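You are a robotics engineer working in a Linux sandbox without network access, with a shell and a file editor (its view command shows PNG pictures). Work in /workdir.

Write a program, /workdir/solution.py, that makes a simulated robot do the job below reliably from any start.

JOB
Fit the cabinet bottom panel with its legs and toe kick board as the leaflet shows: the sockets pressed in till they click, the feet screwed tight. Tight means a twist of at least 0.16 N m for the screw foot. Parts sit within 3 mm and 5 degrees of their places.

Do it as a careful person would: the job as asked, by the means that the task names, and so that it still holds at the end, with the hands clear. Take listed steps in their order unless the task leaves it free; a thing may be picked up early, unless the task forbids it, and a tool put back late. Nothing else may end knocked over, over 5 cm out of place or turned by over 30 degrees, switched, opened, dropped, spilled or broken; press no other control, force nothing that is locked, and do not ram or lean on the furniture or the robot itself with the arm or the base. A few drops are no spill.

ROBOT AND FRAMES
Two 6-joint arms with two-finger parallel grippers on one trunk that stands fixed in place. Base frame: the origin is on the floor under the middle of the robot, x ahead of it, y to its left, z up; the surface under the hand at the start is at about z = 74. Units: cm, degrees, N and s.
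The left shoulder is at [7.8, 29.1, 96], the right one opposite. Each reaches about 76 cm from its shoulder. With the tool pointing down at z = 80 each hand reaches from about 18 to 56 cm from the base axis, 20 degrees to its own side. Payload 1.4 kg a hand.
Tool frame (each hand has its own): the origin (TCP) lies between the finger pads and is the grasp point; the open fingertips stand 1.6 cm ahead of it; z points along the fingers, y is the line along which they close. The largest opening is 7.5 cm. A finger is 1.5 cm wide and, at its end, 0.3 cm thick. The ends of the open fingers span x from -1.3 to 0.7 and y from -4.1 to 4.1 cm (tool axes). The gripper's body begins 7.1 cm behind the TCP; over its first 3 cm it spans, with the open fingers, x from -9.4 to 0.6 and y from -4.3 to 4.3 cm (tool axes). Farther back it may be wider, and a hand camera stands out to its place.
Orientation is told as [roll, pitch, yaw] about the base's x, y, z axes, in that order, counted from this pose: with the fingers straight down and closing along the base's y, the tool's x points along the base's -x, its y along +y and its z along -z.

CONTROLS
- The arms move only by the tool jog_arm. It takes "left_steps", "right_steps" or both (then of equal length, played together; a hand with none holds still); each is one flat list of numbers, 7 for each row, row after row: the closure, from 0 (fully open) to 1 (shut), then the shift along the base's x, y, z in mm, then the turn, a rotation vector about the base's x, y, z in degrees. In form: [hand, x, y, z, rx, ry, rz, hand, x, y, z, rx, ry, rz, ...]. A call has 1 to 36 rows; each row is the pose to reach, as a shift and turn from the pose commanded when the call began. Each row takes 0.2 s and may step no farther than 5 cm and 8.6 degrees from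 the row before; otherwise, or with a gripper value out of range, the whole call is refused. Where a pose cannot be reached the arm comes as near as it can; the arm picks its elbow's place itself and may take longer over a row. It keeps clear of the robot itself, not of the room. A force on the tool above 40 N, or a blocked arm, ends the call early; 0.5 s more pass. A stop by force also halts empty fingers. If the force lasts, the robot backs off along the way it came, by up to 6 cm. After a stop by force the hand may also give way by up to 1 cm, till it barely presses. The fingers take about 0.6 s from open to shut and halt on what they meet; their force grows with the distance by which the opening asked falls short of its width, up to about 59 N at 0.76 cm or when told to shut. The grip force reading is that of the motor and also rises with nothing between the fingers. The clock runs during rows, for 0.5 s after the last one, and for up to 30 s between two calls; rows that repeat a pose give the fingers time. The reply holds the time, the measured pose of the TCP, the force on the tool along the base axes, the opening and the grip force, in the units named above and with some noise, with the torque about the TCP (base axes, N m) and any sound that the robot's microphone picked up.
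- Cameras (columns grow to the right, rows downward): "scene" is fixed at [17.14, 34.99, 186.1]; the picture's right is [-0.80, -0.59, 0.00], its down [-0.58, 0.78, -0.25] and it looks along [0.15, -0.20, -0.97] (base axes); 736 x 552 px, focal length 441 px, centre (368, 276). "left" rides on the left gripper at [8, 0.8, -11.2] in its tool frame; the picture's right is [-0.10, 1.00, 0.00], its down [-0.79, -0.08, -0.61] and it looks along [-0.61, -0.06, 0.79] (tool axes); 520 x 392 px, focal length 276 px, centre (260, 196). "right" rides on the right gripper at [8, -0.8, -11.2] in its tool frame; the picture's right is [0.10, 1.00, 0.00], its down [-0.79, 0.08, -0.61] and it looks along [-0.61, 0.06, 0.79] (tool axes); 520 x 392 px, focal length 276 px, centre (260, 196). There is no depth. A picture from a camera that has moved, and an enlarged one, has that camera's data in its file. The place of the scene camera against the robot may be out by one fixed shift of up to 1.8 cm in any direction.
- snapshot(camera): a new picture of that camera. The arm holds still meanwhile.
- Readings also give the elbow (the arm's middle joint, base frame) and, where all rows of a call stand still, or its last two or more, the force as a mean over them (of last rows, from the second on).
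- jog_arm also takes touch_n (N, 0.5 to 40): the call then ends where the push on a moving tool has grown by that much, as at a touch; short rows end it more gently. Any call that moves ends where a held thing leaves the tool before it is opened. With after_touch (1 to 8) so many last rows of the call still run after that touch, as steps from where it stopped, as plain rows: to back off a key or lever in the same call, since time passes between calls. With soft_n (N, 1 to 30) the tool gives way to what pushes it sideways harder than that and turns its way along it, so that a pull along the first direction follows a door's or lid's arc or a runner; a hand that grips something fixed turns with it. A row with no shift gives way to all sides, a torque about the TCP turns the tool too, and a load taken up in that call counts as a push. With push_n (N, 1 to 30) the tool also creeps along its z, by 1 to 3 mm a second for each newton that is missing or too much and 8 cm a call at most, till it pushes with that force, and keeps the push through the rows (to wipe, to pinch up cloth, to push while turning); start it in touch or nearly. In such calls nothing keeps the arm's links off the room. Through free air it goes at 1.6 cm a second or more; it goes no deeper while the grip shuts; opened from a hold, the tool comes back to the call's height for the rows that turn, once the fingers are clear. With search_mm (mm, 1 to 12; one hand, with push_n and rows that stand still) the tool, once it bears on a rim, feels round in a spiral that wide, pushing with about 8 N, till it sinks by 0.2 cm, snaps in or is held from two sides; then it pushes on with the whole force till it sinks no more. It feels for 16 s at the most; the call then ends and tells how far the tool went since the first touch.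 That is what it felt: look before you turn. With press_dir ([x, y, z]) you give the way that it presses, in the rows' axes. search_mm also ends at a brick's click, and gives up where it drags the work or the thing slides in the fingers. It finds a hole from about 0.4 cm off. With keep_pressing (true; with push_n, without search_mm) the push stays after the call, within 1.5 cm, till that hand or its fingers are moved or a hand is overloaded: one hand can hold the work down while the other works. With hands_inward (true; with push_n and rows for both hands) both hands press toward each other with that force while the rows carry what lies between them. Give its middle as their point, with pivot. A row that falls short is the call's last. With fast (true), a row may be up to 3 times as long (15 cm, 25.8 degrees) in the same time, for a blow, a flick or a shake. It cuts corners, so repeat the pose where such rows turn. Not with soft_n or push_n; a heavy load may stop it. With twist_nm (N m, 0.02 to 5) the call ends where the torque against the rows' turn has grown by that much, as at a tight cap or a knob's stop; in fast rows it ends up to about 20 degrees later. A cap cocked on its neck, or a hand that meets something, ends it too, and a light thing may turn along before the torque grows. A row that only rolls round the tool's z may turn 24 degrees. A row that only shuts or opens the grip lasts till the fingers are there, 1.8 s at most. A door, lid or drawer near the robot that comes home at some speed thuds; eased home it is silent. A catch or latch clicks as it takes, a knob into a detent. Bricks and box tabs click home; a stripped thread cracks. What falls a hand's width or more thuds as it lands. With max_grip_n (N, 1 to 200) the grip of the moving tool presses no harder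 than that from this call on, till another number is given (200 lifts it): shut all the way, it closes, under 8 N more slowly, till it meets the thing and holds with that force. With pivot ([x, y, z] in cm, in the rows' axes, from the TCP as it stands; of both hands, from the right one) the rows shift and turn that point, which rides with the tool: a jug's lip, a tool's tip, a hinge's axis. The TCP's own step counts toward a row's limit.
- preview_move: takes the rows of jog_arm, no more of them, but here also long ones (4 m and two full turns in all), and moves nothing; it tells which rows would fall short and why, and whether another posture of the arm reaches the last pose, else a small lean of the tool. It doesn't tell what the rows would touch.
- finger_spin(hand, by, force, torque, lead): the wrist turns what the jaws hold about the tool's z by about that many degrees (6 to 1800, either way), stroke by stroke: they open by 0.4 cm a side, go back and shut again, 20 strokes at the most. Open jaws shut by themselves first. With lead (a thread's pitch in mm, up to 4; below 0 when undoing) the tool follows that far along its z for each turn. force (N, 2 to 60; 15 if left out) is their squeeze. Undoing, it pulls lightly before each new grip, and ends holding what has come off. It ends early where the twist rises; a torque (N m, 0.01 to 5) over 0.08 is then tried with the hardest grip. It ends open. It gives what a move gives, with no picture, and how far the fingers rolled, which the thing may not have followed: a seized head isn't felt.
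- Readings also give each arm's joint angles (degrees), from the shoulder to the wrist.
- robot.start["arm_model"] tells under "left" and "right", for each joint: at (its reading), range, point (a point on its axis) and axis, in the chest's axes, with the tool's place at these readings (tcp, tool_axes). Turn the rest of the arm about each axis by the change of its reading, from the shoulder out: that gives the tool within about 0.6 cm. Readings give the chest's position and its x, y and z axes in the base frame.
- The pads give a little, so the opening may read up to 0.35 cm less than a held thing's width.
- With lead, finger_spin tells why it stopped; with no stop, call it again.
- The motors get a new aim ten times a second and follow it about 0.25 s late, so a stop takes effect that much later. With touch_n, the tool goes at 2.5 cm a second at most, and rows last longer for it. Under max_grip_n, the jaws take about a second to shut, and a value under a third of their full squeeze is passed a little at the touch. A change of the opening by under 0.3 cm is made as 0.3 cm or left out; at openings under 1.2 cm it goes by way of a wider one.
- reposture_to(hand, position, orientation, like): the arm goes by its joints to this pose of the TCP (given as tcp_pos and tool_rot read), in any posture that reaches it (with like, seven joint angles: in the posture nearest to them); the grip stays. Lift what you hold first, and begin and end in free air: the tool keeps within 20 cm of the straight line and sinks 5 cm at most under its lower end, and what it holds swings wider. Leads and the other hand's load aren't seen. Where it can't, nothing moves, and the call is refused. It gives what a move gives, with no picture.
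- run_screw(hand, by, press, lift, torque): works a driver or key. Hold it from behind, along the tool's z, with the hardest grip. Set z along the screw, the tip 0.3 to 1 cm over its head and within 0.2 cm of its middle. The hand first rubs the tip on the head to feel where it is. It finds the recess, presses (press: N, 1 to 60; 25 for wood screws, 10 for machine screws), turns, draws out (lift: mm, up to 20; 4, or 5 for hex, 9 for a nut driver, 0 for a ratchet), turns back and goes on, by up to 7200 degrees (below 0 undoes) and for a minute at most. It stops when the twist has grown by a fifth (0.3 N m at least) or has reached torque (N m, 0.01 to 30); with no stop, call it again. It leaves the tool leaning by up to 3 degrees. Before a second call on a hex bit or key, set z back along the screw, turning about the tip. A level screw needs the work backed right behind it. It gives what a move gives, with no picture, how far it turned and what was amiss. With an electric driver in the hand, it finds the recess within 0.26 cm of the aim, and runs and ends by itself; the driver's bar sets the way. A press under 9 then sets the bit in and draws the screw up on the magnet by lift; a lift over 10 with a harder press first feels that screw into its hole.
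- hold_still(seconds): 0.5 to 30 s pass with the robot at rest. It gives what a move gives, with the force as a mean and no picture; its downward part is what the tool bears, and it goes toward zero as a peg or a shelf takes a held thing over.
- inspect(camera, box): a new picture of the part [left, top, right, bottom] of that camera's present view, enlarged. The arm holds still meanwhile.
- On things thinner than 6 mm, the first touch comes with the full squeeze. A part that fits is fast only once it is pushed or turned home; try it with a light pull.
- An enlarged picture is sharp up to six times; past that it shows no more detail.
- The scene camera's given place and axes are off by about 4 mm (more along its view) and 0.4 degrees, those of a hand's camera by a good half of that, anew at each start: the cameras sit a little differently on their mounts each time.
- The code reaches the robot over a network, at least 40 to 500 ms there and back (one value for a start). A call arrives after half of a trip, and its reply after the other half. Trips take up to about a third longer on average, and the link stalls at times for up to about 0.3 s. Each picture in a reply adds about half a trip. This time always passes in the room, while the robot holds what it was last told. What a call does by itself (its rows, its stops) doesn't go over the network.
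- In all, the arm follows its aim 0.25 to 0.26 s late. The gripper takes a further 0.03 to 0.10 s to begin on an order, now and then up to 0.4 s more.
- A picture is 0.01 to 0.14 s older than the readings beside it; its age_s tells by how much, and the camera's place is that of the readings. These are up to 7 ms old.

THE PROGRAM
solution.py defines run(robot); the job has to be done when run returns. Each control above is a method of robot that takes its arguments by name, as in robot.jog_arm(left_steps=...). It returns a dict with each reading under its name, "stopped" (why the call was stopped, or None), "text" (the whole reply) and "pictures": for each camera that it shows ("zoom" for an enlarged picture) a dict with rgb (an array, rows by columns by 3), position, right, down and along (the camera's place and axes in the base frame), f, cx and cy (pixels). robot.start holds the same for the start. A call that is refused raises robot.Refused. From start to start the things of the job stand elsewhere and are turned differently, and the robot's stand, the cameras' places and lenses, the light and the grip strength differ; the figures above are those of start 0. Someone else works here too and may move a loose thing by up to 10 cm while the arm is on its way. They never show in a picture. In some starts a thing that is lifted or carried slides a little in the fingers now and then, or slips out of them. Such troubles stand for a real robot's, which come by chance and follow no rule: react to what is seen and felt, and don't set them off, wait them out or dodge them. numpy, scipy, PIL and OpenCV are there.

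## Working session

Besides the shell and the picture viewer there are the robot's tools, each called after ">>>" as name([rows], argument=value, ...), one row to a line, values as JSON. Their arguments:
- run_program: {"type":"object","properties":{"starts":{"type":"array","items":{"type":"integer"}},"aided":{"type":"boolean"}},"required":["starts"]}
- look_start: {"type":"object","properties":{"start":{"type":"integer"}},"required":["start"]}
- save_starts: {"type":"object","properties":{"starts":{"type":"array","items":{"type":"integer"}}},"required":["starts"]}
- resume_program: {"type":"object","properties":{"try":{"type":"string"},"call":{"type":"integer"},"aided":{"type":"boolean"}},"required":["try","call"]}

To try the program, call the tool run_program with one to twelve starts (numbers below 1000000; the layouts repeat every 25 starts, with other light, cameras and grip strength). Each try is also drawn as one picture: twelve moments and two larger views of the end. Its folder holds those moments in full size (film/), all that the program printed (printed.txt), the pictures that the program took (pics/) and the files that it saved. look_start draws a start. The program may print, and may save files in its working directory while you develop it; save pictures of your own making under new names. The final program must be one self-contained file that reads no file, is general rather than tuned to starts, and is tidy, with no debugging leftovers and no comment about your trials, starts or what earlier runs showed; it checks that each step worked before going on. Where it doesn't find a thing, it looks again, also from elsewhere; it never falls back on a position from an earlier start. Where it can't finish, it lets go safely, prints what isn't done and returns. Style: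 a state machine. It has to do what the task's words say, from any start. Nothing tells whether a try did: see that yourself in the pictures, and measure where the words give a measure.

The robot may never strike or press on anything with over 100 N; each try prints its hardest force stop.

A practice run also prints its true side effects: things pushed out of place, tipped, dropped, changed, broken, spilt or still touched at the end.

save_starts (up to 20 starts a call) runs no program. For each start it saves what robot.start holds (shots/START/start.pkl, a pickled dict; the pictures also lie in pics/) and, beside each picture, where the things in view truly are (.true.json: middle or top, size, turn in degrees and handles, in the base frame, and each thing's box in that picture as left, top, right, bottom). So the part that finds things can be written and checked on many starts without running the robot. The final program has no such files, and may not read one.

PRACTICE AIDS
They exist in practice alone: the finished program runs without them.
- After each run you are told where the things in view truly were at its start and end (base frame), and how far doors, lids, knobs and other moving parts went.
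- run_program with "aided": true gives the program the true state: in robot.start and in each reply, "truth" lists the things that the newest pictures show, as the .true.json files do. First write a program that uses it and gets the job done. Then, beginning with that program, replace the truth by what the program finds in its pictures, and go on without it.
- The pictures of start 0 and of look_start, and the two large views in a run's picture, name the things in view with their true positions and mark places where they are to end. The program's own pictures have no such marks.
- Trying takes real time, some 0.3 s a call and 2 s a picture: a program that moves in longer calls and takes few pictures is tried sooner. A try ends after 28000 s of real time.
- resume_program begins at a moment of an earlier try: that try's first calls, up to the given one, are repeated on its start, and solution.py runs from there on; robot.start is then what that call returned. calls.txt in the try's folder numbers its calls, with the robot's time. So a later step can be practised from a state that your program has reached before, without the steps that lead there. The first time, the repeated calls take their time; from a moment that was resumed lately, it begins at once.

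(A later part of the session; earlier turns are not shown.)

```bash
cd /workdir; python dev/log.py 033 | sed -e 's/ t[0-9]\.[0-9]*//g' -e "s/'stopped': 'stopped in//g" | cut -c1-2300
```

```text
033_start152 t=1831  SURVEY@31 | soL@50 0.35+ | soL@68 0.34+ {81 jog_arm { row 4 (left hand): the arm was blocked; the commanded pose is now the me} 0.36+ {93 jog_arm { row 4 (left hand): the arm was blocked; the commanded pose is now the me} 0.34+ {104 jog_arm { row 4 (left hand): the arm was blocked; the commanded pose is now the me} 0.16+ {116 jog_arm { row 4 (left hand): the arm was blocked; the commanded pose is now the me} 0.44+ {127 jog_arm { row 4 (left hand): the arm was blocked; the commanded pose is now the me} 0.30+ {139 jog_arm { row 4 (left hand): the arm was blocked; the commanded pose is now the me} [147 the socket does not go in] replan | soL@156 0.34+ | soL@174 0.40+ | soL@192 0.46+ | leL@210 T | leL@213 0.07+ | leR@229 T | leR@233 slid@239 0.15+ | leR@251 T | leR@254 -0.02+ | leR>@270 slid@276 short0.5 slid@278 | leL>@284 slid@291 slid@293 | leL>@299 | leL@313 T | leL@316 0.03+ | clL@332 4.66+ | clL@352 4.22+ | foL@371 1.22+ screwL157.5 | foL@458 1.19+ screwL127.5 | foL@555 1.20+ screwL217.5 | foR@648 1.20+ screwL217.5 | boR>@744 | boR>@748 put0.57 | boR@761 DONE
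033_start154 t=1442  SURVEY@34 | soL@53 SURVEY@55 | soL@57 0.42+ | soL@75 0.35+ | soL@92 0.41+ | soL@110 0.40+ | leL@127 T | leL@130 -0.03+ | leL@146 T | leL@149 -0.07+ | leL@165 T | leL@168 0.37+ | leL@185 T | leL@188 0.01+ | clL@204 5.24+ | clL@225 5.01+ | foL@246 1.23+ screwL210.0 | foL@342 1.25+ screwL172.5 | foL@452 slid@459 1.23+ v0.37 screwL210.0 | foR@553 1.23+ screwL210.0 | boR>@652 | boR>@656 put0.50 | boL@669 | boL@705 DONE
033_start156 t=1354  SURVEY@29 | soL@48 0.27+ | soL@66 0.19+ | soL@83 0.27+ | soL@101 0.28+ | leL>@118 | leL@132 T | leL@135 -0.12+ | leR@151 | leR@151 -0.00+ v0.58 | leL@168 T | leL@172 0.45+ | leR@189 T | leR@193 slid@199 0.00+ | clL@209 4.77+ | clL@231 slid@240 4.04+ v0.58 | foL@251 1.13+ screwL142.5 | foL@345 1.24+ screwL127.5 | foL@443 1.20+ screwL217.5 | foR@536 1.17+ screwL217.5 | boR>@630 | boR>@634 [639 the board does not come free] replan | boL@648 DONE
033_start158 t=1552  SURVEY@30 | soL@49 0.47+ | soL@67 0.46+ | soL@84 0.36+ | soL@102 0.42+ | leL@120 T | leL@123 -0.07+ | leR@139 T | leR@143 -0.03+ | leL@160 T | leL@165 0.34+ | leR@182 T | leR@187 0.27+ | clL@204 4.73+ | clL@226 6.05- 5.99- 6.06- 4.49+ | foL@266 slid@272 1.22+ screwL150.0 | foL@358 1.20+ screwL127.5 | foL@461 1.22+ screwL210.0 | foL@558 1.26+ screwL210.0 | boR>@657 | boR>@661 put0.31 | boL@674 DONE
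033_start162 t=1742  SURVEY@29 | soL@48 0.39+ | soL@66 [69 the fingers missed the socket] SURVEY@72 | soL@76 0.43+ | soL@93 0.50+ | soL@111 0.52+ {124 jog_arm { row 4 (left hand): the arm was blocked; the commanded pose is now the me} 0.52+ {132 jog_arm { row 4 (left hand): the arm was blocked; the commanded pose is now the me} slid@135 0.62- {140 jog_arm { row 4 (left hand): the arm was blocked; the commanded pose is now the me} 0.54+ {148 jog_arm { row 4 (left hand): the arm was blocked; the commanded pose is now the me} slid@153 0.64- {156 jog_arm { row 4 (left hand): the arm was blocked; the commanded pose is now the me} 0.85- {164 jog_arm { row 4 (left hand): the arm was blocked; the commanded pose is now the me} [169 the socket does not go in] replan | soL@178 0.45+ | clL>@196 | leL@210 T | leL@213 -0.03+ | leR@229 T | leR@233 0.05+ | leL@252 T | leL@255 0.65+ | leL>@273 [276 the fingers missed the leg] SURVEY@279 | boR>@284 | boR>@286 | leR>@299 | leR>@313 slid@322 | leL@328 T | leL@332 0.02+ | clL@348 4.68+ | clR@368 6.03- 6.03- 4.14+ | foL@403 1.25+ screwL142.5 | foL@499 1.21+ screwL135.0 | foL@599 1.19+ screwL210.0 | foR@696 slid@704 1.26+ screwL217.5 | boR>@790 put0.54 | boL@806 DONE
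033_start163 t=1450  SURVEY@29 | soL@50 0.32+ | soL@68 0.34+ | soL@85 0.37+ | soL@103 0.31+ | leL@121 T | leL@124 -0.09+ | leL@140 T | leL@143 slid@151 slid@153 0.45+ | leL@166 T | leL@169 0.51+ | leL@186 T | leL@189 0.31+ | clL@207 6.00- 5.90- 4.75+ | clL@241 5.98- 6.05- 4.63+ | foL@275 1.21+ screwL217.5 | foL@369 1.25+ screwL157.5 | foL@460 1.20+ screwL210.0 | foL@556 1.24+ screwL210.0 | boR>@652 | boR>@657 put0.36 | boL@670 DONE
033_start164 t=4037  SURVEY@30 | soL@49 0.39+ | soL@67 0.36+ | soL@85 0.37+ | soL@103 0.58- 0.89- 0.84- 0.56+ | leL@144 T | leL@147 1.36- 0.14+ | leL@170 T | leL@173 -0.08+ | leL@189 T | leR@192 0.07+ | leR>@210 | leL>@224 | leL@241 T | leL@244 0.13+ | clL@260 5.09+ | clL@281 4.95+ | foL@304 1.21+ screwL210.0 | foL@400 1.21+ screwL157.5 | foL@491 1.20+ screwL210.0 | foR@588 slid@601 1.76- 1.67- 1.58- 1.61- slid@625 1.71- 1.71- 1.73- 1.64- [655 the foot does not go home] replan [659 the right arm is held back] replan [662 the right arm is held back] replan [665 the right arm is held back] SURVEY@668 | foR@682 SURVEY@684 {'foot': 1} SURVEY@718 | foL@722 SURVEY@724 {'foot': 1} SURVEY@765 | foL>@787 [792 the left arm is held back] [794 it found no way there; nothing moved] [796 it found no way there; nothing moved] [798 it found no way there; nothing moved] [800 it found no way there; nothing moved] [802 it found no way there; nothing moved] [804 it found no way there; nothing moved] [806 it found no way there; nothing moved] [808 it found no way there; nothing moved] [810 it found no way there; nothing moved] SURVEY@813 {'foot': 1} SURVEY@854 | foL@862 [864 the left arm is held back] {867 reposture_to {'heard': 'thud'}} SURVEY@867 {'foot': 1} SURVEY@909 {'foot': 1} SURVEY@947 | foL@957 SURVEY@959 {'foot': 1} SURVEY@992 | foL@1019 SURVEY@1024 {'foot':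 1} SURVEY@1060 {'foot': 1} SURVEY@1098 | foL@1113 [1117 the fingers missed the foot] SURVEY@1120 {'foot': 1} SURVEY@1153 {'foot': 1} SURVEY@1191 | foR@1200 SURVEY@1203 | foR@1226 [1231 the fingers missed the foot] SURVEY@1234 {'foot': 1} SURVEY@1268 {'foot': 1} SURVEY@1305 | foR@1314 [1319 the fingers missed the foot] SURVEY@1322 {'foot': 1} SURVEY@1356 | foL@1372 | foL@1374 SURVEY@1376 {'foot': 1} SURVEY@1409 {'foot': 1} SURVEY@1447
033_start45 t=1657  SURVEY@29 | soL@48 0.43+ | soL@65 0.46+ | soL@82 0.47+ | soL@100 0.58+ slid@119 slid@123 -0.27- {129 jog_arm { row 4 (left hand): the arm was blocked; the commanded pose is now the me} -0.40- {141 jog_arm { row 4 (left hand): the arm was blocked; the commanded pose is now the me} slid@144 -0.33- {153 jog_arm { row 4 (left hand): the arm was blocked; the commanded pose is now the me} replan put0.25 SURVEY@165 | soL@167 {171 jog_arm { row 1 (left hand): the force on the tool passed its limit at 40 N (the r} 0.96- 0.52+ | leL>@192 SURVEY@194 | leL>@196 | leL>@198 | leL>@200 | leL>@214 | leL@228 T | leL@231 -0.17+ | leL@248 T | leL@251 -0.12+ | leL@268 T | leL@271 -0.01+ | leR@287 T | leR@291 slid@297 0.03+ | clL@307 4.41+ | clL@327 [330 the fingers missed the clip] SURVEY@333 | clL@337 3.95+ slid@356 | foL@360 1.25+ screwL120.0 | foL@460 1.21+ screwL90.0 | foL@595 1.22+ screwL157.5 | foL@685 1.21+ screwL127.5 | boR>@784 | boR>@788 put0.38 | boL@801 DONE
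033_start46 t=1414  SURVEY@29 | soL@48 0.34+ | soL@66 0.30+ | soL@84 [88 the fingers missed the socket] SURVEY@91 | soL@95 0.84- 0.39+ | soL@122 0.73- 0.69- 0.27+ | leL@160 T | leL@163 [166 the fingers missed the leg] SURVEY@169 | leL@173 T | leL@176 -0.06+ | leR@192 T | leR@196 0.07+ | leL@212 T | leL@215 0.66+ | leR@234 T | leR@238 -0.03+ | clL@254 5.02+ | clL@276 4.84+ | foL@296 1.18+ screwL210.0 | foL@390 1.24+ screwL157.5 | foL@478 1.21+ screwL210.0 | foR@573 1.19+ screwL217.5 | boR>@668 | boR>@672 put0.33 | boL@685 DONE
033_start47 t=1799  SURVEY@29 | soL@48 0.21+ | soL@66 0.24+ | soL@83 0.84- 0.32+ | soL@106 0.33+ | leL@124 T | leL@127 T | leL@130 1.37- -0.25+ | leL@153 T | leL@156 -0.09+ | leL@172 T | leL@175 0.72+ | leR>@193 [198 the fingers missed the leg] SURVEY@201 | leR>@205 | leR>@207 [210 the fingers missed the leg] SURVEY@213 | leR>@217 replan replan replan replan replan | leR>@257 | leR>@259 | leR>@262 | leL>@277 | leL@292 T | leL@295 1.42- 0.24+ | clL@318 5.92- slid@333 5.48- 4.85+ v0.59 | clL@351 slid@363 4.33+ v0.57 | foL@377 1.20+ screwL172.5 | foL@486 slid@497 1.20+ screwL135.0 | foR@580 1.16+ screwL217.5 | foR@675 1.28+ v0.58 screwL202.5 | boR@775 | boR@780 DONE
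033_start48 t=1460  SURVEY@30 | soL@49 [53 the fingers missed the socket] SURVEY@56 | soL@60 [64 the fingers missed the socket] SURVEY@67 | soL@71 [75 the fingers missed the socket] SURVEY@78 | soL@82 0.35+ | soL@100 0.30+ | soL@118 0.33+ | soL@136 0.39+ | leL@154 T | leL@157 -0.13+ | leR@173 T | leR@177 -0.11+ | leL@193 T | leL@198 0.40+ | leR@215 T | leR@219 0.04+ | clL@235 4.71+ v0.56 | clL@258 4.21+ v0.53 v0.59 v0.57 | foL@310 1.19+ screwL210.0 | foR@403 1.25+ screwL135.0 | foR@499 1.17+ screwL210.0 | foL@599 1.28+ v0.46 screwL217.5 | boR>@691 | boR>@695 | boR@708 | boL@744 | boL@758 | boL@772 DONE
033_start49 t=2147  SURVEY@30 | soL@49 0.27+ | soL@67 0.29+ | soL@85 0.40+ | soL@103 0.41+ slid@128 0.01- {134 jog_arm { row 3 (left hand): the arm was blocked; the commanded pose is now the me} 0.00- {142 jog_arm { row 4 (left hand): the arm was blocked; the commanded pose is now the me} -0.07- {151 jog_arm { row 3 (left hand): the arm was blocked; the commanded pose is now the me} -0.00- {159 jog_arm { row 4 (left hand): the arm was blocked; the commanded pose is now the me} -0.01- {168 jog_arm { row 4 (left hand): the arm was blocked; the commanded pose is now the me} [173 the socket does not go in] replan | soL@182 -0.11- -0.08- -0.11- 0.16+ | foL>@234 SURVEY@236 | leL@238 T | leL@241 -0.10+ | leL@257 T SURVEY@260 gone:foot | leL@262 T | leL@265 -0.06+ | leR@281 T | leR@285 0.16+ | leR@304 T | leR@307 -0.00+ | clL@323 4.58+ | clL@344 5.97- 4.41+ | foL@370 1.20+ screwL157.5 | foL@455 | foL@458 1.19+ v0.47 screwL97.5 | foR@578 SURVEY@582 | foR@602 1.34+ screwL210.0 SURVEY@704 SURVEY@709 SURVEY@713 | foL>@740 SURVEY@743 SURVEY@747 | foL@774 [777 the left arm is held back] SURVEY@780 {'foot': 1} SURVEY@813 {'foot': 1} SURVEY@849 {'foot': 1} DONE
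```

```bash
cd /workdir && cat dev/seg.sh; W=175 dev/seg.sh runs/033_start49 103 135 "==\|dips\|  panel \[ *-\?0\.[0-2]"
```

```text
#!/bin/bash
# seg.sh RUN FROM TO [grep -v pattern]
awk -v a=$2 -v b=$3 '/^\[[0-9]+ [0-9]+\]/{n=substr($1,2)+0} n>=a && n<=b' /workdir/runs/$1/out.txt | grep -v "${4:-cand\|  W }" | sed 's/  */ /g; s/\[ /[/g; s/ \]/]/g; s/; the commanded pose.*//' | cut -c1-${W:-170}awk: fatal: cannot open file `/workdir/runs/runs/033_start49/out.txt' for reading: No such file or directory
```

```bash
cd /workdir && W=175 dev/seg.sh runs/033_start45 100 132 "==\|dips\|  panel \[ *-\?0\.[0-2]"
```

```text
awk: fatal: cannot open file `/workdir/runs/runs/033_start45/out.txt' for reading: No such file or directory
```

```bash
cd /workdir && W=175 dev/seg.sh 033_start49 103 145 "==\|dips"; echo; W=175 dev/seg.sh 033_start45 100 132 "==\|dips"
```

```text
[103 204] panel [0.21 -0.09 0.05 0.23 -0.14 -0.34] 1.00 0.20 0.65
[103 204] verify 0.93 1.00 [35.75 29.37 76.65] 
[103 204] move socket [63.39 46.13 75.58] lean 0 False left (3.9, (-0.15, 0.9), 2.6, 2.0) tilt 30 cost 0.9 True [35.72 8.37 74.8]
[105 207] seen [-0.14 0.37 0.32 0.23 -0.55 -0.81] 0.95 1.00 0.88 
[107 211] grasp [0.1 -0.02 0.15 -0.02 -0.2 0.13] 3.78 [0.2 -0.05 0.19 0.27 -0.35 0.28]
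[108 212] lifted [-0.06 -0. -0.25 -0.19 0.17 -0.03] F -0.5
[109 212] inhand [0.03 -0.03 0.08 0.03 0.15 -0.42] tight 0.97 0.71 0.95 loose 0.99 
[110 218] arrived [0.15 0.05 0.16 -0.15 -0.25 0.04] [35.03 9.45 133.11 2.94 85.01 -6.07]
[111 218] inhand [0.01 0.02 0.02 -0.05 0.05 -0.19] tight 0.93 0.66 0.94 loose 0.93 
[111 218] panel [-0.19 -0.02 0.03 -0.38 0.03 -0.05] 1.00 0.24 0.46
[111 218] off [0.37 0.09 2.78 0.19 -0.23 -0.1] 
[113 220] inhand [0.02 -0.04 0.05 -0.13 0.04 0.05] tight 0.91 0.70 0.77 loose 0.92 
[113 220] panel [-0.07 0.08 0.15 -0.29 0.11 0.05] 0.93 0.15 0.40
[113 220] off [0.14 0.01 0.03 -0.26 -0.2 0.05] 
[114 226] work -> [0.05 0. 0.85 0.15 -0.51 -0.25] F 2.5 3.78
[115 228] press 0.55 11 -> [-0.19 -0.04 0.41 -0.1 0.58 -0.21] F 8.9 3.78
[115 228] ENTRY socket 0 0.41 IN 
[116 230] press 0.41 18 -> [-0.6 -0.05 0.06 -0.11 1.08 -0.64] F 13.7 3.78
[117 231] press 0.06 23 -> [-0.8 -0.17 -0.11 -0.41 0.96 -0.76] F 18.6 3.78
[118 232] press -0.11 27 -> [-0.79 -0.21 -0.11 -0.53 0.82 -0.87] F 24.0 3.78
[119 233] press -0.11 31 -> [-0.74 -0.22 -0.09 -0.51 0.83 -0.88] F 28.0 3.78
[120 234] press -0.09 35 -> [-0.7 -0.24 -0.08 -0.55 0.77 -0.88] F 32.4 3.78
[121 236] press 2.20 0 -> [3.28 -2.32 0.56 -4.23 -5. 1.76] F -44.3 3.78
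[122 236] inhand [0.01 0.02 -0. 0.03 0.01 0.17] tight 0.90 0.70 0.88 loose 0.86 
[122 236] panel [2.62 -1.86 0.54 -0.14 -0.33 2.66] 0.94 0.15 0.33
[122 236] off [0.18 -0.24 -1.27 -4.24 -4.65 -0.74] 
[124 242] inhand [-0.01 -0.01 -0.05 0.09 0.09 -0.04] tight 0.92 0.70 0.94 loose 0.92 
[124 242] panel [0.16 -0.06 0.22 -0.05 -0.03 0.08] 0.00 0.20 0.00
[124 242] off [3.83 -2.39 -0.79 -4.19 -5.57 0.69] 
[126 250] resync left True [0.28 -6.4 3.07 17.76 0.55 0.61]
[127 251] arrived [-0.12 -0.05 -0.1 -0.04 0.09 -0.29] [35.88 16.09 125.19 4.25 86.62 -3.31]
[128 251] inhand [-0.43 0.38 0.07 6.57 8.64 1.03] tight 0.65 0.72 0.90 loose 0.94 SLID
[128 251] panel [-0.06 -0.15 -0.09 0.01 -0.01 0.21] 0.15 0.24 0.17
[128 251] off [-0.56 0.32 2.67 6.5 8.75 0.74] 
[130 256] inhand [0. -0. -0.01 0.07 -0.08 0.01] tight 0.90 0.69 0.91 loose 0.91 
[130 256] panel [0. 0. 0. 0. 0. 0.] 0.00 0.18 0.00
[130 256] off [0.01 -0.05 0.15 0.29 -0.1 -0.02] 
[131 266] work -> [-0.59 0.68 0.34 1.04 1.32 0.45] F 0.9 3.78
[132 268] press 0.04 11 -> [-0.92 0.6 0.01 -0.44 0.95 0.15] F 11.3 3.78
[132 268] ENTRY socket 1 0.01 OUT 
[133 269] press 0.01 18 -> [-1.5 0.5 -0.33 -0.54 1.7 -0.08] F 15.3 3.78
[134 271] reply jog_arm {'stopped': 'stopped in row 3 (left hand): the arm was blocked
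[134 271] press -0.33 23 -> [-0.67 -0.04 0.35 -1.88 -0.23 -0.09] F -0.0 3.78
[135 273] press 2.20 0 -> [-1.83 0.6 1.14 1.45 2.37 -0.12] F -2.6 3.78
[137 274] inhand [0.02 -0.02 0.06 -0.16 -0.65 -0.12] tight 0.93 0.70 0.94 loose 0.91 
[137 274] panel [0. 0. 0. 0. 0. 0.] 0.00 0.18 0.00
[137 274] off [-0.91 0.09 0.47 0.18 0.01 -0.3] 
[139 278] inhand [0.02 0.02 -0.07 -0.15 0.01 0.22] tight 0.95 0.68 0.94 loose 0.91 
[139 278] panel [0. 0. 0. 0. 0. 0.] 0.00 0.18 0.00
[139 278] off [0.02 0.1 0.06 -0.11 -0.26 0.15] 
[140 287] work -> [-0.88 0.44 0.3 0.87 1.88 -0.22] F 1.9 3.78
[141 288] press 0.00 11 -> [-1.29 0.27 0. -0.36 1.19 -0.3] F 11.0 3.78
[141 288] ENTRY socket 2 0.00 OUT 
[142 290] reply jog_arm {'stopped': 'stopped in row 4 (left hand): the arm was blocked
[142 290] press 0.00 18 -> [-0.83 -0.32 0.47 -1.7 -0.46 -0.21] F -0.0 3.78
[143 293] press 2.20 0 -> [-2.07 0.47 1.12 1.35 2.36 0.02] F -0.8 3.78
[145 294] inhand [-0.02 -0.01 0.03 -0.17 -0.39 -0.51] tight 0.90 0.71 0.94 loose 0.90 
[145 294] panel [54.02 2.37 0.25 -0.01 0.25 -2.51] 0.26 0.36 0.14
[145 294] off [-1.04 -0.19 0.47 0.02 0.17 -0.45] 

[100 174] panel [-0.28 -0.1 -0.05 0. -0.04 -0.01] 1.00 0.14 0.35
[100 174] verify 0.90 1.00 [40.44 30.92 76.65] 
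[100 174] move socket [67.74 55.07 75.5] lean 0 False left (3.9, (-0.15, 0.9), 2.6, 2.0) tilt 49 cost 3.9 True [40.51 9.92 74.8]
[102 178] seen [0.13 -0.2 0.11 -0.22 0.26 -0.84] 0.78 1.00 0.76 
[104 183] grasp [0.17 0.04 0.47 0.25 -0.41 0.11] 3.8 [0.27 0.03 0.38 0.3 -0.59 0.21]
[105 184] lifted [-0.09 -0.03 -0.6 -0.34 0.48 -0.19] F -2.3
[106 184] inhand [0.47 0.14 0. -0.21 0.92 -0.01] tight 0.84 0.81 0.90 loose 0.83 
[107 189] arrived [-0.05 0.07 0.06 -0.23 0.14 -0.05] [40.53 20.38 129.42 -3.15 124.49 37.68]
[108 189] inhand [0.01 -0.04 -0.02 0.01 0.05 0.16] tight 0.88 0.60 0.81 loose 0.87 
[108 189] panel [-0.07 -0.33 -0.14 -0.13 0.15 -0.01] 0.87 0.32 0.73
[108 189] off [0.02 0.35 2.83 -0.09 0.04 0.11] 
[110 191] inhand [0.01 0.06 0.02 -0.08 0.14 0.01] tight 0.83 0.73 0.82 loose 0.84 
[110 191] panel [-0.03 -0.04 -0.13 -0.22 0.17 -0.03] 0.79 0.38 0.74
[110 191] off [-0.04 0.04 0.05 -0.1 0.19 -0.04] 
[111 198] work -> [-0.03 0.16 0.76 0.3 -0.34 0.17] F 1.8 3.8
[112 199] press 0.46 11 -> [-0.02 0.24 0.58 0.21 0.16 0.23] F 10.7 3.8
[112 199] ENTRY socket 0 0.58 IN 
[113 200] press 0.58 18 -> [-0.07 0.49 0.54 0.56 -0.08 0.33] F 17.4 3.8
[114 202] press 0.54 23 -> [-0.15 0.76 0.42 0.74 -0.07 0.37] F 21.5 3.8
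[115 203] press 0.42 27 -> [-0.08 0.72 0.5 0.66 -0.22 0.4] F 24.4 3.8
[116 203] press 0.50 31 -> [-0.02 0.68 0.57 0.57 -0.39 0.43] F 28.9 3.8
[117 204] press 0.57 35 -> [0.04 0.65 0.65 0.49 -0.55 0.46] F 33.2 3.8
[118 206] press 2.20 0 -> [4.31 -1.2 1.55 -0.84 -7.7 0.47] F -39.1 3.78
[119 206] inhand [-0.32 -0.02 -0.08 -0.38 3.56 0.82] tight 0.61 0.60 0.60 loose 0.68 SLID
[119 206] panel [-0.05 -0. 0.1 0.02 -0.02 -0.06] 0.07 0.35 0.09
[119 206] off [3.99 -1.22 -0.1 -1.36 -3.98 1.33] 
[121 211] resync left True [0.45 -8.81 5.04 21.18 -3.25 5.37]
[122 212] arrived [-0.02 -0.08 -0.08 -0.07 0.03 -0.14] [42.2 21.06 132.19 -10.26 127.01 35.87]
[123 212] inhand [-0.54 -0.04 0.13 -0.72 7.27 0.5] tight 0.57 0.66 0.80 loose 0.75 SLID
[123 212] panel [0.19 -0.27 0.42 -0.02 -0.15 -0.3] 0.12 0.35 0.15
[123 212] off [-0.57 -0.12 2.76 -0.8 7.3 0.36] 
[125 215] inhand [-0.08 -0.04 -0.02 0.2 0.36 0.63] tight 0.86 0.71 0.82 loose 0.86 
[125 215] panel [0.02 -0.05 0.09 -0.31 0.22 0.2] 0.18 0.35 0.16
[125 215] off [-0.14 -0. -0.01 0.09 0.56 0.52] 
[126 224] work -> [-0.91 0.74 -0.27 1.59 2.26 0.07] F 0.0 3.8
[126 224] ENTRY socket 1 -0.27 OUT 
[127 225] press -0.27 18 -> [-1.61 1.54 -0.87 1.21 1.71 0.31] F 19.5 3.8
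[128 226] press -0.87 23 -> [-1.63 1.95 -0.92 1.28 0.06 0.34] F 21.8 3.8
[129 228] reply jog_arm {'stopped': 'stopped in row 4 (left hand): the arm was blocked
[129 228] press -0.92 27 -> [-1.37 2.2 -0.89 1.22 -1.29 1.28] F -0.0 3.8
[130 231] press 2.20 0 -> [-2.03 2.5 1.54 1.2 2.03 -1.02] F -0.1 3.8
[132 231] inhand [0.03 -0.05 -0.01 -0.86 0.4 -0.28] tight 0.67 0.55 0.83 loose 0.70 
[132 231] panel [-0.01 -0.34 0.14 -0.43 0.15 0.08] 0.19 0.47 0.22
[132 231] off [-1.41 2.28 0.54 -0.83 0.88 -0.43] 
```

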